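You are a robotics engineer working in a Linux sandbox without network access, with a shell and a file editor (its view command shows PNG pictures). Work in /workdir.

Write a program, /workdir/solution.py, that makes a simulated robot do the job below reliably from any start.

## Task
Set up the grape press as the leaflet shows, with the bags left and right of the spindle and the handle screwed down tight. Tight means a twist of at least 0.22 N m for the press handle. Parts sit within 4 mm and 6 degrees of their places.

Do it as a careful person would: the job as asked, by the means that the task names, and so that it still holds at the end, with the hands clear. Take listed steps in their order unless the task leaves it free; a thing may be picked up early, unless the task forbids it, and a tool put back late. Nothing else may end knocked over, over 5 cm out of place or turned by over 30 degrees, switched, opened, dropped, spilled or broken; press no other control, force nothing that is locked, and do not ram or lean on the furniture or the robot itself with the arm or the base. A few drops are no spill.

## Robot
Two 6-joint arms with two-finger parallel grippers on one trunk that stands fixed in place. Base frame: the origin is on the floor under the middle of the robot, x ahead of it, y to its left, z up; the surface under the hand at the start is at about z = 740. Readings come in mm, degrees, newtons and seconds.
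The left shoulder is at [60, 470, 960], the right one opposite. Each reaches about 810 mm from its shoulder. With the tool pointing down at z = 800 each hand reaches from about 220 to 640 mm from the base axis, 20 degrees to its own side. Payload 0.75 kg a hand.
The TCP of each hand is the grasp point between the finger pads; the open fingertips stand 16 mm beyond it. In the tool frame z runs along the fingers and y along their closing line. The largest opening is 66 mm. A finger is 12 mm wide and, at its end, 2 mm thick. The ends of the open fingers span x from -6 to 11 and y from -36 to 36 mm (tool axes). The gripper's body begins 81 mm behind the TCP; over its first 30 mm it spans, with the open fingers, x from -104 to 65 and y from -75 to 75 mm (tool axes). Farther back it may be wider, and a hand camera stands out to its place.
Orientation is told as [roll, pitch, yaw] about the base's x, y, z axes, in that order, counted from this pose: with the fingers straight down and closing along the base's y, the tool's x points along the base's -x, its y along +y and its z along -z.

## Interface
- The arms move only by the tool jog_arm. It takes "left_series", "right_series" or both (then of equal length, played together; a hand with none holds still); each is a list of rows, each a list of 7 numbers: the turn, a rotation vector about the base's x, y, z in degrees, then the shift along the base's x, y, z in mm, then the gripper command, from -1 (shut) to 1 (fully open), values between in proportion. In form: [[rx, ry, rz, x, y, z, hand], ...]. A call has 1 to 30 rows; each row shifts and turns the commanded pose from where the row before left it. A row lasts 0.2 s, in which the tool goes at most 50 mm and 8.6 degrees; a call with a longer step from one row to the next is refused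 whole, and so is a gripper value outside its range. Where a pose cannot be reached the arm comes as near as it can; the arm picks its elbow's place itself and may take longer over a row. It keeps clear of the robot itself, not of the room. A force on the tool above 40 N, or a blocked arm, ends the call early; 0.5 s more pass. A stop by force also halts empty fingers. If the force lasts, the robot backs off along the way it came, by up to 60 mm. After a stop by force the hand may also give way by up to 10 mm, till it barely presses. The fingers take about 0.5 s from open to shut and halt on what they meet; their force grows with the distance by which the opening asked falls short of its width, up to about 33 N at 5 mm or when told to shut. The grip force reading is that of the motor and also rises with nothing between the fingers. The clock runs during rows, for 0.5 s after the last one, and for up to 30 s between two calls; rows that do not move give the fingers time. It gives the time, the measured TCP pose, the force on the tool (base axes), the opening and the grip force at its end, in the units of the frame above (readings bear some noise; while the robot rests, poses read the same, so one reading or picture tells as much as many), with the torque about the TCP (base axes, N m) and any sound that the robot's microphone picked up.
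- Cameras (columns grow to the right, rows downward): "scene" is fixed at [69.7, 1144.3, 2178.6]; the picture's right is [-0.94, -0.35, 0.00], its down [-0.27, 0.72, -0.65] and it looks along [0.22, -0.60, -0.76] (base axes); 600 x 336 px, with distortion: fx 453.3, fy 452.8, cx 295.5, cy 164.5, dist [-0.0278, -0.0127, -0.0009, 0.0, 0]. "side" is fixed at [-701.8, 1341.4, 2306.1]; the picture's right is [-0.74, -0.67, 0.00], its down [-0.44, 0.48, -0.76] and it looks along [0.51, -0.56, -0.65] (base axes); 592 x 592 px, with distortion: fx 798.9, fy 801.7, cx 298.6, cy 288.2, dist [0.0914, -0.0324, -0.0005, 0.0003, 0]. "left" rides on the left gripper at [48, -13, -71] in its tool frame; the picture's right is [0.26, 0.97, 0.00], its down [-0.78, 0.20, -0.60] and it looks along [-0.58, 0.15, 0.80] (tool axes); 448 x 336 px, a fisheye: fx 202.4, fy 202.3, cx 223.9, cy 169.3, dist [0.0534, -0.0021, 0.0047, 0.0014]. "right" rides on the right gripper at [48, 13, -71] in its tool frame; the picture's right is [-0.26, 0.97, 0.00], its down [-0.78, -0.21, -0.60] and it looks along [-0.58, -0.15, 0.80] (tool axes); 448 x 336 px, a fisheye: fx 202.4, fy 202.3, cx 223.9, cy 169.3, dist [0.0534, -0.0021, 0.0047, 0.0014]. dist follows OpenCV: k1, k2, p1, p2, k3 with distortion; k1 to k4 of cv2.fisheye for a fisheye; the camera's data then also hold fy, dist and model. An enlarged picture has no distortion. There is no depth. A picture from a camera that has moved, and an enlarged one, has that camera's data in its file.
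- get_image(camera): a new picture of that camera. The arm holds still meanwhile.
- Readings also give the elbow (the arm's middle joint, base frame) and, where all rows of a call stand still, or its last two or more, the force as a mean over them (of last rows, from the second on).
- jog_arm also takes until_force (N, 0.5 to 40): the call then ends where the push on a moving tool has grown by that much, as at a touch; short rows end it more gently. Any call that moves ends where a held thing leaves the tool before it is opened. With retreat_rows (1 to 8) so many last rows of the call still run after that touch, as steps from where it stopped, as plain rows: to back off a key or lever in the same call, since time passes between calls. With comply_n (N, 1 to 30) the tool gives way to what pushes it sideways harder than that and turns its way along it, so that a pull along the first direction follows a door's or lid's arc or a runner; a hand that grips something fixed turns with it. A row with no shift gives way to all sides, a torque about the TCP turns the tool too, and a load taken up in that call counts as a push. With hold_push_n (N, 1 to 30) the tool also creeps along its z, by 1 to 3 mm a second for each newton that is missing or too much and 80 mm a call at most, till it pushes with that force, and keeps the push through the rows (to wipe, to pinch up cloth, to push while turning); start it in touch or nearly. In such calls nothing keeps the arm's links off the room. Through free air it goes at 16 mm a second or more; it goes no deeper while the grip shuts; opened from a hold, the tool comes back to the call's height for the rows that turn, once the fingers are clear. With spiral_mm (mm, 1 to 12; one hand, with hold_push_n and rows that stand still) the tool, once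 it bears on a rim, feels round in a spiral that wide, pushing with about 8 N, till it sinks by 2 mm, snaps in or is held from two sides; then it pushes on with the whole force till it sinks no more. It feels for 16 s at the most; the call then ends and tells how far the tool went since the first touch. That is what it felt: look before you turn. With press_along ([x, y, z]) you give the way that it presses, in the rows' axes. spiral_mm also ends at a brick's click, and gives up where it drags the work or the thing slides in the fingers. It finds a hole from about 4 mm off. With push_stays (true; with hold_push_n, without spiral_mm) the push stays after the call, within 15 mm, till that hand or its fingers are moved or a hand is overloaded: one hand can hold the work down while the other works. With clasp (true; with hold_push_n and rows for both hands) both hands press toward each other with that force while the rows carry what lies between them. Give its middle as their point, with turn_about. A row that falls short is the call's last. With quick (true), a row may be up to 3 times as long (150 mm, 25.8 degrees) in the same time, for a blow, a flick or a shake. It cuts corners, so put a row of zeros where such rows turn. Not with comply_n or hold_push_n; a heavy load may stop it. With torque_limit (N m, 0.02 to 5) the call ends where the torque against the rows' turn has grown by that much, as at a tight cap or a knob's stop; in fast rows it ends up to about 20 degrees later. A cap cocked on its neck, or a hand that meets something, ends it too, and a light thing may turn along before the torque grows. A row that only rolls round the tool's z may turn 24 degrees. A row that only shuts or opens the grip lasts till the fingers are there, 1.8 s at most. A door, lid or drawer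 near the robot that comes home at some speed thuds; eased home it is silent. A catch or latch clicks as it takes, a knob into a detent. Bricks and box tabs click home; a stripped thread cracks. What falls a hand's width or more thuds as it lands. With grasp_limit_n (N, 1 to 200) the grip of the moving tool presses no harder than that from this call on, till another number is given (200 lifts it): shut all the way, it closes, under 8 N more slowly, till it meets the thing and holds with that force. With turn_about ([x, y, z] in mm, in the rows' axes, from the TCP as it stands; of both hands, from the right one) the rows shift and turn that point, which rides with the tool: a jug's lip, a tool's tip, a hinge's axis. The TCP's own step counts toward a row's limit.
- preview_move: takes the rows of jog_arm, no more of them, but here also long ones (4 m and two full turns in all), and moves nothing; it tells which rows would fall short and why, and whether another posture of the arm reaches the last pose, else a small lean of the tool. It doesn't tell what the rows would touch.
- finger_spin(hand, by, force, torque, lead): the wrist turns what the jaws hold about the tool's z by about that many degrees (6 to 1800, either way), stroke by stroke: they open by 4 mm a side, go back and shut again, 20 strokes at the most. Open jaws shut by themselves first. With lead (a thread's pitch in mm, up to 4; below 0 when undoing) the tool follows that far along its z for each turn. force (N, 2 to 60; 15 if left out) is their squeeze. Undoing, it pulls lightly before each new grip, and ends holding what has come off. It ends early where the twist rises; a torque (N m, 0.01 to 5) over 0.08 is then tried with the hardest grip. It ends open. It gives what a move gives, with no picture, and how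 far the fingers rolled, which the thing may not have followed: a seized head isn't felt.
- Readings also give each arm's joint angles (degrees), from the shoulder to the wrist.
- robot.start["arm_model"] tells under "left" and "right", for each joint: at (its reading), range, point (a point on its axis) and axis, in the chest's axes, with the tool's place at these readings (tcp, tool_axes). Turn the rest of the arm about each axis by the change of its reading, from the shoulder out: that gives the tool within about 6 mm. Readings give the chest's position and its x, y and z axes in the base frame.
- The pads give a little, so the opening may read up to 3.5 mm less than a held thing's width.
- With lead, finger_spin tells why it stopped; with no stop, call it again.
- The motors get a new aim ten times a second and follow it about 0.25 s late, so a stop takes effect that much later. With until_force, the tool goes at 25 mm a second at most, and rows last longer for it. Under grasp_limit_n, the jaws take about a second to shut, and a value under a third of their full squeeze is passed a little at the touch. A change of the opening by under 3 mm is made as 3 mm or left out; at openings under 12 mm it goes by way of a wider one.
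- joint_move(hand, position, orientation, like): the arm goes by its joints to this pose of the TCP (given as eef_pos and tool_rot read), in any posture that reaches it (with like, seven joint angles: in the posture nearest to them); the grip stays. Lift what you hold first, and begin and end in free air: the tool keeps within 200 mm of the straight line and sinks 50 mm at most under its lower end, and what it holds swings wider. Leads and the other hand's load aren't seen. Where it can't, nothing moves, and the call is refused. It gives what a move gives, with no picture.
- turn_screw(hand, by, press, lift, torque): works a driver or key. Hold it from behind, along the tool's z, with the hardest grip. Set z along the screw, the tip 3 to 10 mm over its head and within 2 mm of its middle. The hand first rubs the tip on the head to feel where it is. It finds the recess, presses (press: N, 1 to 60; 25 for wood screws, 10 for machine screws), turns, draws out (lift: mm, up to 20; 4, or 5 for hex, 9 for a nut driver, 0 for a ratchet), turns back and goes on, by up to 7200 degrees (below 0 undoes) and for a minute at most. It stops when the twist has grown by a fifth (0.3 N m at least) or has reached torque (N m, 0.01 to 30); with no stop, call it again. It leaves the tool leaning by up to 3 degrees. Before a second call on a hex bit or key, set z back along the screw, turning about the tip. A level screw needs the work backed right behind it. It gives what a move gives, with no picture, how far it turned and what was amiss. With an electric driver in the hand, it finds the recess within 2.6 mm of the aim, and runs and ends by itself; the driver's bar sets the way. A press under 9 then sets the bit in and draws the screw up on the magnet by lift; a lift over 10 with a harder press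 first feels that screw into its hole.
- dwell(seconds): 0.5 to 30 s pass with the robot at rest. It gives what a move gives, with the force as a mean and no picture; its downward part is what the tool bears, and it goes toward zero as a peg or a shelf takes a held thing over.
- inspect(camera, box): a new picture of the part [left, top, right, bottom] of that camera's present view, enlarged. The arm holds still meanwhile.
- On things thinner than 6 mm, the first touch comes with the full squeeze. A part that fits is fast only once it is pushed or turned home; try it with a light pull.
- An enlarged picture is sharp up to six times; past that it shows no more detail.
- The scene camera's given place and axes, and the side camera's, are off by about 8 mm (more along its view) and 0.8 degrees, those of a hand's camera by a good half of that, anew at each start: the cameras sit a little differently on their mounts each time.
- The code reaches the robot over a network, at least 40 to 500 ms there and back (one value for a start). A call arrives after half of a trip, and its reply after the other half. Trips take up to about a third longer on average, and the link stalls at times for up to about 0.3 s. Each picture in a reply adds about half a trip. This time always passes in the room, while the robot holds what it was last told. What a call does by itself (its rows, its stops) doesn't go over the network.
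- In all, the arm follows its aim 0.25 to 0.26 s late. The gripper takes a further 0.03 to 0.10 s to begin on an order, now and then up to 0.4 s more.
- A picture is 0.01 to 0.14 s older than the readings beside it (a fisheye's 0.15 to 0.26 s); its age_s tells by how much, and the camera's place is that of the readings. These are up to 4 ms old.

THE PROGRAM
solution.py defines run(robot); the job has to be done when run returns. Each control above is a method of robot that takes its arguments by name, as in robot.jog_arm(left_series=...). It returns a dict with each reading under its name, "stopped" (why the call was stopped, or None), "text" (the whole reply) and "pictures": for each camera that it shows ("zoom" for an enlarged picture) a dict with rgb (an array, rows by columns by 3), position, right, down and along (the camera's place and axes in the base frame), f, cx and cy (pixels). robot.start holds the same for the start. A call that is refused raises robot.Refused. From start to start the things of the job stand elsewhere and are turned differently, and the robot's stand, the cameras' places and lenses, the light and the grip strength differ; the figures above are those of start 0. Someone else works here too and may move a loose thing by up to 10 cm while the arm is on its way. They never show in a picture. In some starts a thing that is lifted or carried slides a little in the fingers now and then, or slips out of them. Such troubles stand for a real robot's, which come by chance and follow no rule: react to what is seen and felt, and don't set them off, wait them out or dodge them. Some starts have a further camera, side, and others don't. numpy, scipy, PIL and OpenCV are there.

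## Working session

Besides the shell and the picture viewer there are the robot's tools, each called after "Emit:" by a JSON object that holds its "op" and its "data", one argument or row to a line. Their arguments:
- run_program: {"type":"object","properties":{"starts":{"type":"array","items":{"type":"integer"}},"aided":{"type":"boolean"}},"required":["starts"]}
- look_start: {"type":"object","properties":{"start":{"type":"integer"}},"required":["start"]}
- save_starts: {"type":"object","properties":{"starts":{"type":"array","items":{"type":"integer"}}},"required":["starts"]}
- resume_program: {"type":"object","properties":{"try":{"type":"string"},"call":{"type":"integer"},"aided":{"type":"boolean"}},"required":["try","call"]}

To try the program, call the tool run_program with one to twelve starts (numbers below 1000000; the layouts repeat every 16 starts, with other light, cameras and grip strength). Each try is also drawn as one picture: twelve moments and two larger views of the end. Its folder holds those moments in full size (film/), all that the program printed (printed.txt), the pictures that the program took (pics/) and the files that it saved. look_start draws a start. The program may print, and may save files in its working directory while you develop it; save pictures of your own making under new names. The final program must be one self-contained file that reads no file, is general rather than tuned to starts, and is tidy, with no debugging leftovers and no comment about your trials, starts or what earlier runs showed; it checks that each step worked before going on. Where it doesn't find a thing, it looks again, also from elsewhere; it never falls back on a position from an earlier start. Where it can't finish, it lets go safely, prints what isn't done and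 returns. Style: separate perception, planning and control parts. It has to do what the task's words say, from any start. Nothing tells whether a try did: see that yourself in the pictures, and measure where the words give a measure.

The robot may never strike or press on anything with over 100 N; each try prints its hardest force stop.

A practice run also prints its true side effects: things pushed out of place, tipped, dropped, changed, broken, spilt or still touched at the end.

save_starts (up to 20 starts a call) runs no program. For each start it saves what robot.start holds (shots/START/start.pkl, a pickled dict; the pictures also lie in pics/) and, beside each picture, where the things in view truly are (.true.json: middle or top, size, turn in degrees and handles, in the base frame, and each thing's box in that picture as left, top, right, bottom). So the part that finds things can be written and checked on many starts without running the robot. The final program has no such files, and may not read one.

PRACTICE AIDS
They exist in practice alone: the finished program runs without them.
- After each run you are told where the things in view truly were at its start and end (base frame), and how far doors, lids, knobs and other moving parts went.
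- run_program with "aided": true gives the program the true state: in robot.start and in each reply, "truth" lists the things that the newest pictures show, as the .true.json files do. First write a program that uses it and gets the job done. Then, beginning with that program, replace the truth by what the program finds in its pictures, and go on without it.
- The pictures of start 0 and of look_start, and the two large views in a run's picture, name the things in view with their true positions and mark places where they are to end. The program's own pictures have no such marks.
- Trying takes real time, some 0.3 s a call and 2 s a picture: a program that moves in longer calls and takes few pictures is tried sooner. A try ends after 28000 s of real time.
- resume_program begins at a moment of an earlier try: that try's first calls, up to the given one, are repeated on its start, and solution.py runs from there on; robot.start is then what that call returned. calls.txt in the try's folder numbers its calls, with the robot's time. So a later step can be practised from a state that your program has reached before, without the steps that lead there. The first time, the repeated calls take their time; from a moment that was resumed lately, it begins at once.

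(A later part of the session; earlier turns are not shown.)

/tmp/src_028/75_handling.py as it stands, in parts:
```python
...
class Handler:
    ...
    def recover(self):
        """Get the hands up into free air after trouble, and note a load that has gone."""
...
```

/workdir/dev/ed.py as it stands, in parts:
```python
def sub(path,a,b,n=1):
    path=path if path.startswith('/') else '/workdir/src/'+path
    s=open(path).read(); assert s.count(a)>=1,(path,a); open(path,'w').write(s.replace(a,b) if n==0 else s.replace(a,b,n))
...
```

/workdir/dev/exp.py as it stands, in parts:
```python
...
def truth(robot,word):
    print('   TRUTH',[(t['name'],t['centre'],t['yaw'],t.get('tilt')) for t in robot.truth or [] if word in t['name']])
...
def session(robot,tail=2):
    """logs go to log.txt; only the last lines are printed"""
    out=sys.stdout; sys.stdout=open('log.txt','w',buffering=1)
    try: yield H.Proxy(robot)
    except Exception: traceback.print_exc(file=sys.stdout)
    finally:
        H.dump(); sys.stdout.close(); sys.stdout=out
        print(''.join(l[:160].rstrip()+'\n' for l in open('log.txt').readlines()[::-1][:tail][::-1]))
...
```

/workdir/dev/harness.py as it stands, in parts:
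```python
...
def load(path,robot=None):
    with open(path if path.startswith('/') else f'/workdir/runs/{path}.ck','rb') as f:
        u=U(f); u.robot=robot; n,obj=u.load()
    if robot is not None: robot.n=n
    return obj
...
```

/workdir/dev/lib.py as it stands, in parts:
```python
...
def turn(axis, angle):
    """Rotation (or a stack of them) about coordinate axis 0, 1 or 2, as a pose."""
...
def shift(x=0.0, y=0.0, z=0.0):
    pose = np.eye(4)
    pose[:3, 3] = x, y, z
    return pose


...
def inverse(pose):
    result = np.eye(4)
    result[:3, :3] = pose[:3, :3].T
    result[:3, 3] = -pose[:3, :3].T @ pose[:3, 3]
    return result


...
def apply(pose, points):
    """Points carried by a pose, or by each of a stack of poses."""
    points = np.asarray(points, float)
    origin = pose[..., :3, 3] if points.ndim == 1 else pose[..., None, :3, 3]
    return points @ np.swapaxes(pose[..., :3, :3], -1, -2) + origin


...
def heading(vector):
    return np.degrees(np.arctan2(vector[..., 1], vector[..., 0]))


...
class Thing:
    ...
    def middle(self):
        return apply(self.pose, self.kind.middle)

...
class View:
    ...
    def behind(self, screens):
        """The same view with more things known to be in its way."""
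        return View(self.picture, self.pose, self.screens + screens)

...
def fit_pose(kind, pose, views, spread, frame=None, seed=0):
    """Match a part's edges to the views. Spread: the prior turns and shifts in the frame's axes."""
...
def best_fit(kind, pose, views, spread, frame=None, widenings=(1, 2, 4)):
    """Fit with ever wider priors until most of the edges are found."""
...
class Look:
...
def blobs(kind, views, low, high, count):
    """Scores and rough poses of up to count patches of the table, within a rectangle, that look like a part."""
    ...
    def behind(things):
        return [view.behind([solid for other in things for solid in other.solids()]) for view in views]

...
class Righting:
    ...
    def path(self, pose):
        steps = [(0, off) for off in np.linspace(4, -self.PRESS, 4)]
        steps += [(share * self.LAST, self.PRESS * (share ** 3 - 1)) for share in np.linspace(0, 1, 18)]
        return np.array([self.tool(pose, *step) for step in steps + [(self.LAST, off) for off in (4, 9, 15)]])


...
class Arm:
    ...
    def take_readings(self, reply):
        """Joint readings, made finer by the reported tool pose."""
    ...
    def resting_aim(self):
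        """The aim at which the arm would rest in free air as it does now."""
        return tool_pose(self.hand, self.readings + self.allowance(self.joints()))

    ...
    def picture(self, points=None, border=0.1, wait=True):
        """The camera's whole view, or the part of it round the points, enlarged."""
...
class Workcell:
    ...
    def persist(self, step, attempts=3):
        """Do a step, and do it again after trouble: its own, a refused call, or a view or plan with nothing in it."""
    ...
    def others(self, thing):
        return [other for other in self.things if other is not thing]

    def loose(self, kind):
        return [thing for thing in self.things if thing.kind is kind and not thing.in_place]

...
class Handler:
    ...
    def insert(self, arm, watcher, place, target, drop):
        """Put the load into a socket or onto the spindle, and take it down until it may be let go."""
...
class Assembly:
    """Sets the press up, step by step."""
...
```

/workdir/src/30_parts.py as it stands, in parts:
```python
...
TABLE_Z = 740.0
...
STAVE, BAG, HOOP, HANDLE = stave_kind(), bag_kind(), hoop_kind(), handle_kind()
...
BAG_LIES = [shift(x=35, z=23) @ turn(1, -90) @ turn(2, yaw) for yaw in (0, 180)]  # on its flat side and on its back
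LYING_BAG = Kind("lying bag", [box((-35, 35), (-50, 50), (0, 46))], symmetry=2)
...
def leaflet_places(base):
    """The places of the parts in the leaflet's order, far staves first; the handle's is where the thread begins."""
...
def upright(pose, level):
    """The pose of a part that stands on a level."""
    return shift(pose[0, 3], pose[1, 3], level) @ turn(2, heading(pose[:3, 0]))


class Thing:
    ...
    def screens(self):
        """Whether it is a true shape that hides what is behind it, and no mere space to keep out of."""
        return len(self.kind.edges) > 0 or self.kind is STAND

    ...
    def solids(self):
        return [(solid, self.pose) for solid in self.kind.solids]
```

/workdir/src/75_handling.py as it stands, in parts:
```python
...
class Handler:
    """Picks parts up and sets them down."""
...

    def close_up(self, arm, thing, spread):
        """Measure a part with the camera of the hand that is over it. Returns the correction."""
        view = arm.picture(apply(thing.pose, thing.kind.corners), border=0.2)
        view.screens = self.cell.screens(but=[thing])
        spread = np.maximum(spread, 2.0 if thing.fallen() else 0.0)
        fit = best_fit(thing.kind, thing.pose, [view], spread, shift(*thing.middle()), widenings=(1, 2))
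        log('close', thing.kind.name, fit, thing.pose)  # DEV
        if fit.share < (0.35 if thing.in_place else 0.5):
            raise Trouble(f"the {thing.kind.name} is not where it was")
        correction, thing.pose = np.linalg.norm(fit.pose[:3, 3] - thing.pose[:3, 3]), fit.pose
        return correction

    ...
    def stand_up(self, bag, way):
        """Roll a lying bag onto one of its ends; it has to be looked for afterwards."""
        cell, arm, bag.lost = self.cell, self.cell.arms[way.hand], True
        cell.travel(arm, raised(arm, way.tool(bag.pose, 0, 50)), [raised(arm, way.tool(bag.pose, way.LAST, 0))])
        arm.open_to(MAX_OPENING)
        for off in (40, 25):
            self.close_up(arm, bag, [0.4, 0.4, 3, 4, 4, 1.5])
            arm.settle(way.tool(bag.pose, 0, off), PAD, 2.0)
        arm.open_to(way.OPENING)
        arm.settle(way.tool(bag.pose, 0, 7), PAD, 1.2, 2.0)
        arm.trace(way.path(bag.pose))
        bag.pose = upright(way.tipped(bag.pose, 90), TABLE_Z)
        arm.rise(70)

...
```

```bash
cd /workdir; cat > /tmp/l5.py <<'E'
import sys; sys.path.insert(0,'/workdir/dev')
from exp import *
V={d['n']:d['view'] for d in H.views('045_start175',only=range(257,400))}
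c=H.load('045_start175/survey')
bags=sorted(c.loose(BAG),key=lambda t:t.pose[0,3]); bags[0].pose=leaflet_places(c.base)[0].pose; b=bags[1]
last=np.array([610,-290])
for n in (271,288,322,338,342,358,374):
    views=[V[n].behind([s for o in c.others(b) if o.screens() for s in o.solids()])]
    bl=blobs(LYING_BAG,views,last-180,last+180,2)
    print(n,[(round(float(s),2),p[:2,3].round(),round(heading(p[:,0]))) for s,p in bl])
    pose=bl[0][1]
    for lie,name in zip(BAG_LIES,('flat','back')):
        out=[]
        for seed in range(3):
            f=fit_pose(BAG,pose@lie,views,[2,2,10,6,6,1.5],pose@shift(*LYING_BAG.middle),seed)
            p2=upright(f.pose@inverse(lie),TABLE_Z)
            g=fit_pose(BAG,p2@lie,views,[1,1,4,3,3,1],p2@shift(*LYING_BAG.middle),seed)
            out.append((round(f.share,2),int(f.count),round(g.share,2),int(g.count),apply(g.pose,BAG.middle).round().tolist(),round(heading(g.pose[:3,2]))))
        print('   ',name,out)
E
python3 /tmp/l5.py; grep -n "BAG = \|BAG\b.*Kind" -A6 src/30_parts.py | head -40
```

```text
271 [(0.65, array([ 577., -320.]), 172)]
    flat [(np.float64(0.73), 168, np.float64(0.7), 162, [576.0, -326.0, 763.0], -1), (np.float64(0.74), 169, np.float64(0.71), 164, [576.0, -326.0, 763.0], -1), (np.float64(0.73), 167, np.float64(0.7), 163, [576.0, -326.0, 763.0], -1)]
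    back [(np.float64(0.77), 148, np.float64(0.83), 158, [577.0, -313.0, 762.0], -2), (np.float64(0.79), 150, np.float64(0.88), 168, [576.0, -313.0, 763.0], -2), (np.float64(0.79), 151, np.float64(0.84), 160, [577.0, -313.0, 762.0], -2)]
288 [(0.82, array([ 577., -314.]), 0)]
    flat [(np.float64(0.64), 209, np.float64(0.63), 212, [577.0, -320.0, 763.0], 178), (np.float64(0.68), 223, np.float64(0.62), 208, [577.0, -320.0, 762.0], 178), (np.float64(0.68), 223, np.float64(0.64), 214, [577.0, -320.0, 763.0], 178)]
    back [(np.float64(0.65), 168, np.float64(0.63), 164, [577.0, -313.0, 762.0], 179), (np.float64(0.63), 162, np.float64(0.63), 164, [577.0, -313.0, 762.0], 180), (np.float64(0.63), 163, np.float64(0.61), 159, [577.0, -313.0, 762.0], 179)]
322 [(0.8, array([ 577., -314.]), 0)]
    flat [(np.float64(0.59), 195, np.float64(0.59), 196, [579.0, -307.0, 763.0], 178), (np.float64(0.6), 197, np.float64(0.59), 196, [579.0, -307.0, 763.0], 178), (np.float64(0.6), 199, np.float64(0.59), 194, [579.0, -307.0, 763.0], 178)]
    back [(np.float64(0.83), 216, np.float64(0.79), 206, [576.0, -315.0, 762.0], 178), (np.float64(0.82), 214, np.float64(0.73), 190, [575.0, -315.0, 762.0], 177), (np.float64(0.82), 214, np.float64(0.8), 207, [576.0, -315.0, 762.0], 178)]
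338 [(0.81, array([ 577., -311.]), 0)]
    flat [(np.float64(0.63), 209, np.float64(0.6), 203, [576.0, -320.0, 763.0], 177), (np.float64(0.69), 228, np.float64(0.69), 226, [577.0, -304.0, 763.0], 178), (np.float64(0.65), 216, np.float64(0.63), 212, [576.0, -320.0, 763.0], 177)]
    back [(np.float64(0.68), 177, np.float64(0.65), 168, [577.0, -313.0, 762.0], 180), (np.float64(0.67), 173, np.float64(0.66), 172, [577.0, -313.0, 762.0], 180), (np.float64(0.68), 175, np.float64(0.66), 170, [577.0, -313.0, 762.0], 180)]
342 [(0.81, array([ 577., -311.]), 0)]
    flat [(np.float64(0.66), 217, np.float64(0.65), 214, [578.0, -303.0, 763.0], 178), (np.float64(0.67), 219, np.float64(0.65), 214, [578.0, -303.0, 763.0], 178), (np.float64(0.65), 213, np.float64(0.67), 219, [578.0, -303.0, 762.0], 178)]
    back [(np.float64(0.65), 170, np.float64(0.62), 160, [577.0, -314.0, 762.0], 180), (np.float64(0.72), 188, np.float64(0.63), 162, [576.0, -313.0, 762.0], 179), (np.float64(0.65), 168, np.float64(0.62), 160, [577.0, -313.0, 762.0], 180)]
358 [(0.8, array([ 577., -314.]), 0)]
    flat [(np.float64(0.62), 208, np.float64(0.57), 194, [579.0, -308.0, 763.0], 178), (np.float64(0.59), 199, np.float64(0.57), 192, [579.0, -308.0, 763.0], 178), (np.float64(0.62), 210, np.float64(0.58), 195, [579.0, -308.0, 762.0], 178)]
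    back [(np.float64(0.75), 208, np.float64(0.8), 209, [576.0, -315.0, 762.0], 178), (np.float64(0.79), 206, np.float64(0.8), 208, [576.0, -315.0, 762.0], 178), (np.float64(0.7), 194, np.float64(0.77), 212, [576.0, -315.0, 762.0], 178)]
374 [(0.8, array([ 577., -314.]), 0)]
    flat [(np.float64(0.62), 206, np.float64(0.63), 207, [578.0, -306.0, 763.0], 178), (np.float64(0.62), 205, np.float64(0.64), 210, [578.0, -306.0, 763.0], 178), (np.float64(0.62), 205, np.float64(0.63), 207, [578.0, -306.0, 763.0], 178)]
    back [(np.float64(0.64), 165, np.float64(0.63), 165, [577.0, -313.0, 762.0], 180), (np.float64(0.76), 197, np.float64(0.67), 174, [575.0, -313.0, 762.0], 177), (np.float64(0.64), 166, np.float64(0.62), 160, [576.0, -314.0, 762.0], 180)]
162:LYING_BAG = Kind("lying bag", [box((-35, 35), (-50, 50), (0, 46))], symmetry=2)
163-BOARD = round_kind("board", [(57, 0, 14, 1), (20, 14, 30, 1)], mouth=7.6, lowest=17, most_drop=30)
164-SPACER = round_kind("spacer", [(26, 0, 24, 0.8)], mouth=8.9, lowest=5, most_drop=20)
165-WASHER = round_kind("washer", [(21, 0, 9, 0.8)], mouth=8.8, lowest=1, most_drop=10)
166-BASE, (RACK, FULL_RACK) = base_kind(), rack_kinds()
167-LEAFLET = Kind("leaflet", [box((x, 450), (-265, 265), (0, z)) for x, z in ((190, 70), (210, 150), (235, 240), (260, 330))])
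168-STAND = Kind("robot stand", [box((-100, 185), (-640, 640), (0, 105))])
```

```bash
cd /workdir; cat src/70_workcell.py
```

```text
COMMON_GROUND = shift(535, -50, TABLE_Z)  # the middle of what both arms reach, where the search for the base begins


class Workcell:
    """Both arms and what is known of the table."""

    def __init__(self, robot):
        self.arms = {hand: Arm(robot, hand) for hand in HANDS}
        self.things = [Thing(STAND, shift(z=TABLE_Z)), Thing(UNSEEN, shift(z=TABLE_Z))]
        self.base = None
        self.vacated = []  # the things that were picked up, as they stood

    @property
    def models(self):
        return {hand: arm.model for hand, arm in self.arms.items()}

    def space(self, arm, other_joints=None):
        other = self.arms[OTHER[arm.hand]]
        things = self.things if self.base is None else self.things + [Thing(MOVED, self.base)]
        return Space(arm.model, things, other.balls(other_joints), arm.opening, arm.load)

    def go(self, arm, goal):
        """Go to a posture if there is a way while the other arm stays. Tells whether there was."""
        space = self.space(arm)
        up = not arm.synchronised and space.climb(arm.joints(), 20)
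        if up:
            arm.play(arm.aims_through(arm.paced(up, 18) if len(up) > 1 else up))
            arm.synchronise()
        return any(map(arm.follow, itertools.islice(space.routes(arm.joints(), goal), 5)))

    def travel(self, arm, goal, later=()):
        """Go to a posture; the other arm makes way for it, and for the postures that come later."""
        if self.space(arm).apart(np.array([goal, *later])).min() > 20 and self.go(arm, goal):
            return
        self.park(self.arms[OTHER[arm.hand]])
        if not self.go(arm, goal):
            raise Trouble(f"the {arm.hand} arm finds no free way")

    def park(self, arm):
        if np.abs(arm.joints() - PARKED).max() > 5 and not self.go(arm, PARKED):
            raise Trouble(f"the {arm.hand} arm finds no free way back")

    def recover(self):
        """After trouble, note a load that has gone, get the hands clear and make sure of their aims."""
        for arm in self.arms.values():
            arm.wait(1.0)
            if arm.load and arm.opening < arm.held_width - 6:
                fallen = Thing(arm.load.kind, upright(arm.load_pose(), TABLE_Z))
                arm.load, fallen.lost = None, True
                self.things.append(fallen)
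            if not arm.load and arm.grip == -1:
                arm.open_to(arm.opening + 12)
            arm.regain_aim(0 if self.space(arm).free(arm.joints(), 15) else 30)

    def persist(self, step, attempts=3):
        """Do a step, and do it again after trouble: its own, a refused call, or a view or plan with nothing in it."""
        troubles = Trouble, self.arms["left"].robot.Refused, ValueError, IndexError, cv2.error
        for attempt in range(attempts):
            try:
                if attempt:
                    self.recover()
                return step()
            except troubles as trouble:
                if not isinstance(trouble, Trouble): import traceback, sys; traceback.print_exc(file=sys.stdout)  # DEV
                reason = str(trouble)
                print(f"Trouble: {reason}.")
        raise GiveUp(reason)

    def screens(self, but=()):
        """All solids that may hide something."""
        owners = [thing for thing in self.things if thing.screens()] + list(self.arms.values())
        solids = [solid for owner in owners if owner not in but for solid in owner.solids()]
        for arm in self.arms.values():
            if arm.load and arm.load not in but and arm not in but:
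                solids += Thing(arm.load.kind, arm.load_pose()).solids()
        return solids

    def wake(self):
        """Bring both arms from wherever they stand to their own sides."""
        for arm in sorted(self.arms.values(), key=lambda arm: MIRROR[arm.hand] * arm.aim[1, 3]):
            arm.regain_aim(0)
            self.travel(arm, PARKED)

    def free_looks(self, arm, target, distances, margin, elevations=range(15, 90, 10)):
        postures = look_postures(arm.model, target, distances, elevations)
        postures = postures[np.random.default_rng(0).permutation(len(postures))[:900]]
        return postures[self.space(arm).free(postures, margin)]

    def sight_base(self, arm, rough):
        """Measure the base from where the arm is. While the arm's errors are unknown, find it first."""
        pose, spread = self.base, [0.7, 0.7, 0.7, 4, 4, 4]
        if rough:
            middle = find_base(arm.picture())
            if middle is None:
                return None
            pose, spread = shift(middle[0], middle[1], TABLE_Z), [3.5, 3.5, 4.5, 9, 9, 10]
        view = arm.picture(apply(pose, BASE.solids[0].corners), border=0.12)
        view.screens = self.screens(but=self.loose(BASE))
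        fits = [fit_pose(BASE, pose, [view], spread, pose @ shift(z=SOCKET_TOP))]
        while fits[-1].share < 0.7 and len(fits) < 4:
            pose = max(fits, key=lambda fit: fit.share).pose
            fits.append(fit_pose(BASE, pose, [view], [3, 3, 3, 4, 4, 7], pose @ shift(z=SOCKET_TOP)))
        fit = max(fits, key=lambda fit: fit.share)
        return Sighting(arm.hand, arm.readings, view, fit) if fit.share > 0.55 and fit.count > 150 else None

    def learn(self, sightings):
        models, self.base = calibrate(self.models, COMMON_GROUND if self.base is None else self.base, sightings)
        for hand, arm in self.arms.items():
            arm.model = models[hand]

    def calibrate_arms(self):
        """Look at the base from many postures, to learn where it is and how each arm misreads."""
        sightings = []
        for hand, arm in self.arms.items():
            self.park(self.arms[OTHER[hand]])
            target = apply(COMMON_GROUND if self.base is None else self.base, [0, 0, 50])
            postures = self.free_looks(arm, target, [420], 60, [45, 55, 65])
            for posture in spread_postures(postures, 6):
                if self.go(arm, posture):
                    sightings += filter(None, [self.sight_base(arm, rough=True)])
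                if any(sighting.hand == hand for sighting in sightings):
                    break
            else:
                raise Trouble("the base is not to be seen")
            self.learn(sightings)
            self.things[1:] = [Thing(CLUTTER, self.base), Thing(BASE, self.base), Thing(LEAFLET, self.base)]
            postures = self.free_looks(arm, apply(self.base, [0, 0, 50]), [240, 300, 380], 50, range(25, 80, 10))
            for posture in spread_postures(postures, 12):
                if self.go(arm, posture):
                    sightings += filter(None, [self.sight_base(arm, sum(s.hand == hand for s in sightings) < 4)])
                    self.learn(sightings)
            if sum(sighting.hand == hand for sighting in sightings) < 6:
                raise Trouble(f"the {hand} camera does not see the base well")
            self.park(arm)
        self.things[1:] = [Thing(CLUTTER, self.base), Thing(BASE, self.base), Thing(LEAFLET, self.base)]

    def check_base(self):
        """Look whether the base has been pushed aside; if so, what sits in it has gone along."""
        arm, steps = min(self.arms.values(), key=lambda arm: bool(arm.load)), []
        postures = self.free_looks(arm, apply(self.base, [0, 0, 50]), [300, 380], 40, range(25, 70, 10))
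        for posture in spread_postures(postures, 3):
            sighting = self.go(arm, posture) and self.sight_base(arm, rough=False)
            if sighting:
                steps.append(step_between(self.base, arm.blank_view().pose @ sighting.seen @ shift(z=-SOCKET_TOP)))
        self.park(arm)
        _, _, yaw, x, y, _ = np.median(steps, 0) if len(steps) > 1 else np.zeros(6)
        print('   base check', np.round(steps, 1))  # DEV
        if np.hypot(x, y) > 2 or abs(yaw) > 1.5:
            before, self.base = self.base, shift(x, y) @ self.base @ turn(2, yaw)
            for thing in self.things:
                if thing.kind is BASE or thing.in_place:
                    thing.pose = self.base @ inverse(before) @ thing.pose

    def overlook(self, arm, target, distances, turn_away=0):
        """A wide picture of a place, from as steeply above as the arm can manage."""
        postures = self.free_looks(arm, target, distances, 30, range(35, 95, 10))
        steepness = -unit(target - arm.model.camera(postures)[:, :3, 3])[:, 2]
        order = np.argsort(np.abs(postures - arm.joints()).max(1) / 600 - steepness)
        if not any(self.go(arm, posture) for posture in postures[np.roll(order, -turn_away)[:15:5]]):
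            return None
        view = arm.picture()
        view.screens = [solid for any_arm in self.arms.values() for solid in any_arm.solids()]
        return view

    def overlook_table(self, turn_away=0):
        views = []
        for hand, arm in self.arms.items():
            self.park(self.arms[OTHER[hand]])
            for x, y in ((-110, 420), (110, 420), (110, 200), (-110, 200), (-190, 30)):
                views.append(self.overlook(arm, apply(self.base, [x, -MIRROR[hand] * y, 0]), [340, 400], turn_away))
            self.park(arm)
        return [view for view in views if view]

    def others(self, thing):
        return [other for other in self.things if other is not thing]

    def loose(self, kind):
        return [thing for thing in self.things if thing.kind is kind and not thing.in_place]

    def survey(self):
        """Find all the parts on the table; look again from other postures while any is missing."""
        wanted = {FULL_RACK: 1, BAG: 2, HOOP: 1, BOARD: 1, SPACER: 2, WASHER: 1, HANDLE: 1}
        views, middle = [], self.base[:2, 3]
        for turn_away in (0, 12, 40):
            views += self.overlook_table(turn_away)
            found = [Thing(BASE, self.base)]
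            for kind, count in wanted.items():
                screens = [solid for thing in found for solid in thing.solids()]
                fits = spot(kind, [view.behind(screens) for view in views], middle - [310, 650], middle + [290, 650], count)
                found += [Thing(kind, fit.pose) for fit in fits]
            if len(found) == 1 + sum(wanted.values()):
                break
        else:
            missing = [kind.name for kind, count in wanted.items() if sum(thing.kind is kind for thing in found) < count]
            raise Trouble("not found: " + ", ".join(missing))
        rack = found.pop(1).pose
        self.things = [Thing(STAND, shift(z=TABLE_Z)), Thing(LEAFLET, self.base), Thing(RACK, rack), *found]
        self.things += [Thing(STAVE, rack @ slot) for slot in RACK_SLOTS]

    def find_again(self, thing, guesses):
        """Look for a part at some poses, then round them from several sides, then all over the table.

        A stave may have come to rest anyhow, so it takes both hands' views. Returns the arm that has the part in view.
        """
        last, views = thing.middle(), []

        def search(middle, reach):
            fit = relocate(thing, guesses, views, [other for other in self.others(thing) if other.screens()],
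                           middle[:2] - reach, middle[:2] + reach)
            if fit:
                log('again', thing.kind.name, fit, thing.pose)  # DEV
                thing.found_at(fit.pose)
            return bool(fit)

        nearer, farther = sorted(self.arms.values(), key=lambda arm: np.linalg.norm(SHOULDER[arm.hand] - last))
        for arm, turn_away in ((nearer, 0), (nearer, 25), (farther, 0)):
            self.park(self.arms[OTHER[arm.hand]])
            views += filter(None, [self.overlook(arm, last, [280, 350], turn_away)])
            if views and (thing.kind is not STAVE or arm is farther) and search(last, 180):
                return arm
        self.park(farther)
        views += self.overlook_table()
        if not search(self.base[:3, 3], np.array([310, 650])):
            raise GiveUp(f"the {thing.kind.name} is not to be found on the table")
        return None
```

```bash
cd /workdir; cat > /tmp/e1.py <<'E'
import sys; sys.path.insert(0,'/workdir/dev')
from ed import *
sub('75_handling.py','''    def close_up(self, arm, thing, spread):
        """Measure a part with the camera of the hand that is over it. Returns the correction."""''','''    def close_up(self, arm, thing, spread, rivals=()):
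        """Measure a part, which may also be near a rival pose, with the camera of the hand over it. Returns the correction."""''')
sub('75_handling.py','''        fit = best_fit(thing.kind, thing.pose, [view], spread, shift(*thing.middle()), widenings=(1, 2))
''','''        fits = [best_fit(thing.kind, pose, [view], spread, shift(*thing.middle()), (1, 2)) for pose in (thing.pose, *rivals)]
        fit = max(fits, key=lambda fit: fit.share)
        if rivals: print('   rivals', [(round(f.share, 2), f.count) for f in fits])  # DEV
''')
sub('75_handling.py','''            self.close_up(arm, bag, [0.4, 0.4, 3, 4, 4, 1.5])
''','''            self.close_up(arm, bag, [0.4, 0.4, 3, 5, 5, 1.5], rivals=[bag.pose @ turn(2, 180)])
''')
E
python3 /tmp/e1.py; python3 dev/build.py; sed -n 250,266p runs/045_start175/calls.txt | cut -c1-170; tail -15 runs/045_start175/log.txt | cut -c1-200
cat > solution.py <<'E'
import sys; sys.path.insert(0,'/workdir/dev')
from exp import *
def run(robot):
    H.CAP[0]=600
    with session(robot,tail=60) as robot:
        c=H.load('045_start175/survey',robot); a=Assembly(c)
        for arm in c.arms.values():
            arm.robot.n=260; arm.take_readings(robot.start); arm.aim=arm.resting_aim(); arm.synchronised=False; arm.trim[:]=0
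            arm.grip=2*arm.opening/66-1
        bags=sorted(c.loose(BAG),key=lambda t:t.pose[0,3])
        bags[0].pose=leaflet_places(c.base)[0].pose; bags[0].in_place=True; a.done=[bags[0]]
        bags[1].pose=shift(610,-290,TABLE_Z); bags[1].lost=True
        su=Handler.stand_up
        def stand_up(self,bag,way):
            su(self,bag,way); c.arms[way.hand].picture(); truth(robot,'bag')
        Handler.stand_up=stand_up
        c.recover()
        a.done.append(c.persist(a.try_to_install,attempts=4))
        c.persist(a.withdraw)
E
```

```text
250 393.2 s jog_arm
251 394.6 s jog_arm
252 396.2 s jog_arm
253 396.7 s preview_move
254 399.4 s jog_arm
255 399.5 s preview_move
256 402.0 s jog_arm
257 403.6 s dwell
258 404.4 s jog_arm
259 406.1 s dwell
260 407.4 s jog_arm
261 408.3 s jog_arm
262 409.3 s jog_arm
263 410.2 s joint_move
264 410.3 s preview_move
265 416.1 s jog_arm
266 417.3 s jog_arm
   again bag share 0.33 n 62 d [-0.2  2.1  0. ] [-0.   0.  -2.2] err None doubt [0.  0.  1.3 0.4 0.8 0. ]
bag call 374 right tilt 25 w 45 drop 0 cost 1.0 False
   close bag share 0.33 n 83 d [-4.7 -6.1  0.4] [-0.1 -0.   0.4] err [-15.9   8.4  12.4  90. ] doubt [0.3 0.3 0.6 0.2 0.2 0.8]
Trouble: the bag is not where it was.
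Traceback (most recent call last):
  File "/workdir/dev/exp.py", line 10, in session
    try: yield H.Proxy(robot)
         ^^^^^^^^^^^^^^^^^^^^
  File "solution.py", line 13, in run
    a.done.append(c.persist(a.try_to_install,attempts=6)); a.carries=a.failures=0
                  ~~~~~~~~~^^^^^^^^^^^^^^^^^^^^^^^^^^^^^
  File "/workdir/dev/lib.py", line 1693, in persist
    raise GiveUp(reason)
lib.GiveUp: the bag is not where it was
wall 1132 cpu 244 MB 226 {'jog_arm': (143, 467), 'joint_move': (10, 8), 'preview_move': (66, 171), 'dwell': (83, 109), 'get_image': (25, 33), 'inspect': (53, 75)}
```

Emit:
{"op": "resume_program", "data": {
  "try": "045_start175",
  "call": 260,
  "aided": true
}}

```text
start 175: the program ran to its end; ended at 408 s after 0 calls; force stops 0; side effects: none; picture: runs/046_start175/film.png
truly, at the start (base frame, mm): oak stave middle [488.0, 219.0, 803.0], turned -86.0 degrees; oak stave middle [491.0, 175.0, 803.0], turned -86.0 degrees; oak stave middle [494.0, 131.0, 803.0], turned -86.0 degrees; oak stave middle [497.0, 87.0, 803.0], turned -86.0 degrees; oak stave middle [568.0, 224.0, 803.0], turned -86.0 degrees; oak stave middle [571.0, 180.0, 803.0], turned -86.0 degrees; oak stave middle [574.0, 136.0, 803.0], turned -86.0 degrees; oak stave middle [577.0, 92.0, 803.0], turned -86.0 degrees; iron hoop middle [726.0, -470.0, 751.0], turned 20.0 degrees; grape bag middle [442.0, -331.0, 775.0], turned -130.0 degrees; grape bag middle [658.0, -293.0, 775.0], turned -139.0 degrees; pressing board middle [468.0, -482.0, 755.0], turned -132.0 degrees; spacer block middle [444.0, 318.0, 752.0], turned 116.0 degrees; spacer block middle [675.0, 371.0, 752.0], turned -12.0 degrees; thrust washer middle [744.0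, 246.0, 744.0], turned 151.0 degrees; press handle middle [332.0, -139.0, 753.0], turned -123.0 degrees
truly, at the end (base frame, mm): oak stave middle [488.0, 219.0, 803.0], turned -86.0 degrees; oak stave middle [491.0, 175.0, 803.0], turned -86.0 degrees; oak stave middle [494.0, 131.0, 803.0], turned -86.0 degrees; oak stave middle [497.0, 87.0, 803.0], turned -86.0 degrees; oak stave middle [568.0, 224.0, 803.0], turned -86.0 degrees; oak stave middle [571.0, 180.0, 803.0], turned -86.0 degrees; oak stave middle [574.0, 136.0, 803.0], turned -86.0 degrees; oak stave middle [577.0, 92.0, 803.0], turned -86.0 degrees; iron hoop middle [726.0, -470.0, 751.0], turned 20.0 degrees; grape bag middle [560.0, -69.0, 815.0], turned 91.0 degrees; grape bag middle [581.0, -316.0, 763.0], turned 88.0 degrees; pressing board middle [468.0, -482.0, 755.0], turned -132.0 degrees; spacer block middle [444.0, 318.0, 752.0], turned 116.0 degrees; spacer block middle [675.0, 371.0, 752.0], turned -12.0 degrees; thrust washer middle [744.0, 246.0, 744.0], turned 151.0 degrees; press handle middle [332.0, -139.0, 753.0], turned -123.0 degrees
Traceback (most recent call last):
  File "/workdir/dev/exp.py", line 10, in session
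    try: yield H.Proxy(robot)
         ^^^^^^^^^^^^^^^^^^^^
  File "solution.py", line 17, in run
    c.recover()
    ~~~~~~~~~^^
  File "/workdir/dev/lib.py", line 1734, in recover
    arm.wait(1.0)
    ~~~~~~~~^^^^^
  File "/workdir/dev/lib.py", line 1546, in wait
    self.take_readings(self.robot.dwell(seconds=seconds))
                       ~~~~~~~~~~~~~~~~^^^^^^^^^^^^^^^^^
  File "/workdir/dev/harness.py", line 11, in call
    if time.time()-T0>CAP[0]: raise RuntimeError('wall cap')
                              ^^^^^^^^^^^^^^^^^^^^^^^^^^^^^^
RuntimeError: wall cap
wall 617 cpu 2 MB 87 {}
```

```bash
cd /workdir; sed -i 's/H.CAP\[0\]=600/H.CAP[0]=time.time()-H.T0+700/' solution.py
```

```text
(no output)
```

Emit:
{"op": "resume_program", "data": {
  "try": "045_start175",
  "call": 260,
  "aided": true
}}

```text
start 175: the program ran to its end; ended at 758 s after 233 calls; force stops 0; side effects: none; picture: runs/047_start175/film.png
truly, at the start (base frame, mm): oak stave middle [488.0, 219.0, 803.0], turned -86.0 degrees; oak stave middle [491.0, 175.0, 803.0], turned -86.0 degrees; oak stave middle [494.0, 131.0, 803.0], turned -86.0 degrees; oak stave middle [497.0, 87.0, 803.0], turned -86.0 degrees; oak stave middle [568.0, 224.0, 803.0], turned -86.0 degrees; oak stave middle [571.0, 180.0, 803.0], turned -86.0 degrees; oak stave middle [574.0, 136.0, 803.0], turned -86.0 degrees; oak stave middle [577.0, 92.0, 803.0], turned -86.0 degrees; iron hoop middle [726.0, -470.0, 751.0], turned 20.0 degrees; grape bag middle [442.0, -331.0, 775.0], turned -130.0 degrees; grape bag middle [658.0, -293.0, 775.0], turned -139.0 degrees; pressing board middle [468.0, -482.0, 755.0], turned -132.0 degrees; spacer block middle [444.0, 318.0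, 752.0], turned 116.0 degrees; spacer block middle [675.0, 371.0, 752.0], turned -12.0 degrees; thrust washer middle [744.0, 246.0, 744.0], turned 151.0 degrees; press handle middle [332.0, -139.0, 753.0], turned -123.0 degrees
truly, at the end (base frame, mm): oak stave middle [488.0, 219.0, 803.0], turned -86.0 degrees; oak stave middle [491.0, 175.0, 803.0], turned -86.0 degrees; oak stave middle [494.0, 131.0, 803.0], turned -86.0 degrees; oak stave middle [497.0, 87.0, 803.0], turned -86.0 degrees; oak stave middle [568.0, 224.0, 803.0], turned -86.0 degrees; oak stave middle [571.0, 180.0, 803.0], turned -86.0 degrees; oak stave middle [574.0, 136.0, 803.0], turned -86.0 degrees; oak stave middle [577.0, 92.0, 803.0], turned -86.0 degrees; iron hoop middle [726.0, -470.0, 751.0], turned 20.0 degrees; grape bag middle [560.0, -69.0, 815.0], turned 91.0 degrees; grape bag middle [553.0, -308.0, 775.0], turned -1.0 degrees; pressing board middle [468.0, -482.0, 755.0], turned -132.0 degrees; spacer block middle [444.0, 318.0, 752.0], turned 116.0 degrees; spacer block middle [675.0, 371.0, 752.0], turned -12.0 degrees; thrust washer middle [744.0, 246.0, 744.0], turned 151.0 degrees; press handle middle [332.0, -139.0, 753.0], turned -123.0 degrees
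0.0, -69.0, 815.0], 91.0, 0), ('grape bag', [597.0, -312.0, 763.0], 176.0, 90)]
   again bag share 0.77 n 169 d [22.8 -1.  21.1] [ 5.3 89.  -1.4] err None doubt [1.8 0.9 0.7 0.4 0.6 1.3]
righting call 454 right tilt 16 roll 180 cost 0.2 back [ 592. -310.  763.] 176
   rivals [(np.float64(0.76), np.int64(201)), (np.float64(0.33), np.int64(99))]
   close bag share 0.76 n 201 d [ 1.5 -0.5 -1. ] [1.1 2.3 0.5] err [-3.   1.4 -2.  90. ] doubt [0.7 0.3 0.6 0.3 0.2 0.4]
   rivals [(np.float64(0.77), np.int64(199)), (np.float64(0.3), np.int64(88))]
   close bag share 0.77 n 199 d [-0.3  0.   0.2] [ 0.3 -0.1  0.4] err [-3.3  1.6 -1.8 90. ] doubt [0.7 0.3 0.6 0.3 0.2 0.3]
   TRUTH [('grape bag', [560.0, -69.0, 815.0], 91.0, 0), ('grape bag', [598.0, -312.0, 763.0], 176.0, 90)]
   again bag share 0.72 n 155 d [22.8 -0.7 21.1] [ 5.  89.1 -1.8] err None doubt [1.7 0.8 0.7 0.4 0.6 1.3]
righting call 474 right tilt 16 roll 180 cost 0.2 back [ 593. -310.  763.] 176
   rivals [(np.float64(0.77), np.int64(203)), (np.float64(0.32), np.int64(98))]
   close bag share 0.77 n 203 d [ 1.5 -0.1 -1.4] [1.2 2.2 0.4] err [-3.1  1.9 -2.3 90. ] doubt [0.7 0.3 0.6 0.3 0.2 0.4]
   rivals [(np.float64(0.8), np.int64(209)), (np.float64(0.3), np.int64(90))]
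   close bag share 0.80 n 209 d [ 2.3 -4.7 -3.2] [ 2.7 -1.2  2.3] err [-0.7 -1.3 -4.9 90. ] doubt [0.7 0.3 0.6 0.2 0.3 0.3]
   TRUTH [('grape bag', [560.0, -69.0, 815.0], 91.0, 0), ('grape bag', [553.0, -308.0, 775.0], -1.0, 180)]
   again bag share 0.85 n 224 d [ 8.6  5.5 -0.2] [-0.   0.  -2.9] err [ -5.1   1.9  -0.2 180. ] doubt [0.4 0.3 0.3 0.2 0.5 0.9]
Traceback (most recent call last):
  File "/workdir/dev/exp.py", line 10, in session
    try: yield H.Proxy(robot)
         ^^^^^^^^^^^^^^^^^^^^
  File "solution.py", line 18, in run
    a.done.append(c.persist(a.try_to_install,attempts=4))
                  ~~~~~~~~~^^^^^^^^^^^^^^^^^^^^^^^^^^^^^
  File "/workdir/dev/lib.py", line 1750, in persist
    return step()
  File "/workdir/dev/lib.py", line 2419, in try_to_install
    return self.install()
           ~~~~~~~~~~~~^^
  File "/workdir/dev/lib.py", line 2414, in install
    self.carry(place)
    ~~~~~~~~~~^^^^^^^
  File "/workdir/dev/lib.py", line 2350, in carry
    raise GiveUp(f"the {place.kind.name} does not come to sit well")
lib.GiveUp: the bag does not come to sit well
wall 582 cpu 23 MB 169 {'dwell': (47, 68), 'jog_arm': (115, 410), 'joint_move': (2, 2), 'preview_move': (24, 23), 'get_image': (23, 32), 'inspect': (22, 27)}
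```

```bash
cd /workdir; grep -v "rivals\|close bag" runs/047_start175/log.txt | cut -c1-170 | head -50; sed -n 261,300p runs/047_start175/calls.txt; ls runs/047_start175/film runs/047_start175/pics | head -70; grep -n "def trace" -A22 src/60_control.py
```

```text
   regain left 0 astray 0.4
   regain right 0 astray 0.4
   sync left [ 0.2 -0.7 -0.2  1.1  0.5  2. ]
   sync right [ 0.1 -0.2  0.1  0.5  0.   3.1]
   again bag share 0.89 n 233 d [  1.2 -25.4  21.5] [-125.6    2.2  126. ] err None doubt [1.6 1.5 0.4 0.5 0.5 1. ]
righting call 274 right tilt 16 roll 180 cost 0.3 back [ 576. -314.  763.] 178
   TRUTH [('grape bag', [560.0, -69.0, 815.0], 91.0, 0), ('grape bag', [583.0, -315.0, 763.0], 178.0, 90)]
   again bag share 0.70 n 149 d [23.9 -1.3 22.3] [ 5.1 90.3  1.8] err None doubt [1.7 0.9 0.7 0.4 0.6 1.3]
righting call 297 right tilt 16 roll 180 cost 0.3 back [ 579. -314.  763.] 178
   TRUTH [('grape bag', [560.0, -69.0, 815.0], 91.0, 0), ('grape bag', [586.0, -314.0, 763.0], 177.0, 90)]
   again bag share 0.76 n 163 d [24.3  0.1 21.4] [ 3.  89.4 -1.4] err None doubt [1.7 0.9 0.7 0.4 0.6 1.3]
righting call 317 right tilt 16 roll 180 cost 0.3 back [ 582. -313.  763.] 177
   TRUTH [('grape bag', [560.0, -69.0, 815.0], 91.0, 0), ('grape bag', [588.0, -314.0, 763.0], 177.0, 90)]
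   again bag share 0.77 n 168 d [24.3 -0.1 21.1] [ 3.6 89.2 -0.9] err None doubt [1.7 0.9 0.7 0.4 0.6 1.4]
righting call 336 right tilt 16 roll 180 cost 0.3 back [ 584. -312.  763.] 177
   TRUTH [('grape bag', [560.0, -69.0, 815.0], 91.0, 0), ('grape bag', [590.0, -313.0, 763.0], 177.0, 90)]
   again bag share 0.76 n 163 d [23.4 -1.7 21.4] [ 4.1 89.1 -0.4] err None doubt [1.8 0.9 0.7 0.4 0.6 1.3]
righting call 355 right tilt 16 roll 180 cost 0.3 back [ 586. -312.  763.] 177
   TRUTH [('grape bag', [560.0, -69.0, 815.0], 91.0, 0), ('grape bag', [591.0, -313.0, 763.0], 177.0, 90)]
   again bag share 0.84 n 184 d [22.  -0.2 20. ] [ 4.2 87.5 -2.1] err None doubt [1.8 0.9 0.7 0.4 0.6 1.3]
righting call 374 right tilt 16 roll 180 cost 0.2 back [ 586. -311.  764.] 176
   TRUTH [('grape bag', [560.0, -69.0, 815.0], 91.0, 0), ('grape bag', [593.0, -313.0, 763.0], 177.0, 90)]
   again bag share 0.78 n 174 d [23.3 -0.6 21.1] [ 5.  89.4 -1.1] err None doubt [1.8 0.8 0.7 0.4 0.7 1.3]
righting call 395 right tilt 16 roll 180 cost 0.2 back [ 588. -311.  763.] 176
   TRUTH [('grape bag', [560.0, -69.0, 815.0], 91.0, 0), ('grape bag', [595.0, -312.0, 763.0], 176.0, 90)]
   again bag share 0.73 n 159 d [23.9  0.3 21. ] [ 4.9 89.  -1.9] err None doubt [1.8 0.8 0.7 0.4 0.6 1.3]
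righting call 414 right tilt 16 roll 180 cost 0.2 back [ 591. -310.  764.] 176
   TRUTH [('grape bag', [560.0, -69.0, 815.0], 91.0, 0), ('grape bag', [596.0, -312.0, 763.0], 176.0, 90)]
   again bag share 0.77 n 167 d [22.6 -1.8 21.3] [ 4.8 89.3 -0.9] err None doubt [1.8 0.9 0.7 0.4 0.6 1.3]
righting call 433 right tilt 16 roll 180 cost 0.2 back [ 592. -311.  763.] 176
   TRUTH [('grape bag', [560.0, -69.0, 815.0], 91.0, 0), ('grape bag', [597.0, -312.0, 763.0], 176.0, 90)]
   again bag share 0.77 n 169 d [22.8 -1.  21.1] [ 5.3 89.  -1.4] err None doubt [1.8 0.9 0.7 0.4 0.6 1.3]
righting call 454 right tilt 16 roll 180 cost 0.2 back [ 592. -310.  763.] 176
   TRUTH [('grape bag', [560.0, -69.0, 815.0], 91.0, 0), ('grape bag', [598.0, -312.0, 763.0], 176.0, 90)]
   again bag share 0.72 n 155 d [22.8 -0.7 21.1] [ 5.  89.1 -1.8] err None doubt [1.7 0.8 0.7 0.4 0.6 1.3]
righting call 474 right tilt 16 roll 180 cost 0.2 back [ 593. -310.  763.] 176
   TRUTH [('grape bag', [560.0, -69.0, 815.0], 91.0, 0), ('grape bag', [553.0, -308.0, 775.0], -1.0, 180)]
   again bag share 0.85 n 224 d [ 8.6  5.5 -0.2] [-0.   0.  -2.9] err [ -5.1   1.9  -0.2 180. ] doubt [0.4 0.3 0.3 0.2 0.5 0.9]
Traceback (most recent call last):
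  File "/workdir/dev/exp.py", line 10, in session
    try: yield H.Proxy(robot)
         ^^^^^^^^^^^^^^^^^^^^
  File "solution.py", line 18, in run
    a.done.append(c.persist(a.try_to_install,attempts=4))
                  ~~~~~~~~~^^^^^^^^^^^^^^^^^^^^^^^^^^^^^
  File "/workdir/dev/lib.py", line 1750, in persist
    return step()
  File "/workdir/dev/lib.py", line 2419, in try_to_install
    return self.install()
           ~~~~~~~~~~~~^^
261 409.1 s dwell
262 409.9 s jog_arm
263 411.5 s dwell
264 412.3 s jog_arm
265 413.4 s jog_arm
266 414.2 s joint_move
267 414.4 s preview_move
268 420.2 s jog_arm
269 421.4 s jog_arm
270 422.2 s joint_move
271 422.4 s preview_move
272 424.0 s jog_arm
273 425.1 s dwell
274 425.2 s get_image
275 426.4 s preview_move
276 433.0 s jog_arm
277 433.8 s jog_arm
278 435.2 s jog_arm
279 436.3 s dwell
280 436.4 s inspect
281 437.9 s jog_arm
282 438.9 s jog_arm
283 440.1 s dwell
284 440.2 s inspect
285 441.9 s jog_arm
286 443.5 s jog_arm
287 444.9 s jog_arm
288 445.9 s jog_arm
289 446.9 s jog_arm
290 452.8 s jog_arm
291 455.4 s jog_arm
292 456.5 s dwell
293 456.6 s get_image
294 457.0 s preview_move
295 460.4 s jog_arm
296 461.5 s dwell
297 461.6 s get_image
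298 462.7 s preview_move
299 465.7 s jog_arm
300 467.1 s jog_arm
runs/047_start175/film:
00_406s.png
01_433s.png
02_456s.png
03_483s.png
04_511s.png
05_540s.png
06_600s.png
07_632s.png
08_667s.png
09_703s.png
10_740s.png
11_758s.png

runs/047_start175/pics:
313_right.json
313_right.png
320_zoom.json
320_zoom.png
324_zoom.json
324_zoom.png
334_right.json
334_right.png
338_right.json
338_right.png
343_zoom.json
343_zoom.png
346_zoom.json
346_zoom.png
355_right.json
355_right.png
359_right.json
359_right.png
364_zoom.json
364_zoom.png
367_zoom.json
367_zoom.png
375_right.json
375_right.png
379_right.json
379_right.png
384_zoom.json
384_zoom.png
387_zoom.json
387_zoom.png
395_right.json
395_right.png
399_right.json
399_right.png
404_zoom.json
404_zoom.png
407_zoom.json
407_zoom.png
415_right.json
415_right.png
419_right.json
419_right.png
424_zoom.json
424_zoom.png
427_zoom.json
427_zoom.png
437_right.json
437_right.png
441_right.json
441_right.png
446_zoom.json
446_zoom.png
449_zoom.json
449_zoom.png
457_right.json
243:    def trace(self, poses):
244-        """Pass through the poses, one to a row."""
245-        self.play(self.aims_through(solve_joints(self.hand, np.array(poses), JOINT_LOW[2] - 4)))
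246-
247-    def rise(self, height):
248-        self.glide(shift(z=height) @ self.pose())
249-
250-    def open_to(self, opening):
251-        self.grip = float(np.clip(2 * opening / MAX_OPENING - 1, -1, 1))
252-        self.play([self.aim] * 3)
253-
254-    def blank_view(self, joints=None):
255-        """What the camera's geometry is at a posture, without taking a picture."""
256-        return View(self.lens, self.model.camera(self.joints() if joints is None else joints))
257-
258-    def picture(self, points=None, border=0.1, wait=True):
259-        """The camera's whole view, or the part of it round the points, enlarged."""
260-        if wait:
261-            self.wait(0.5)
262-        view = self.blank_view()
263-        if points is None:
264-            return View(self.robot.get_image(camera=self.hand)["pictures"][self.hand], view.pose)
265-        pixels = np.clip(view.project(points), 0, view.size)
```

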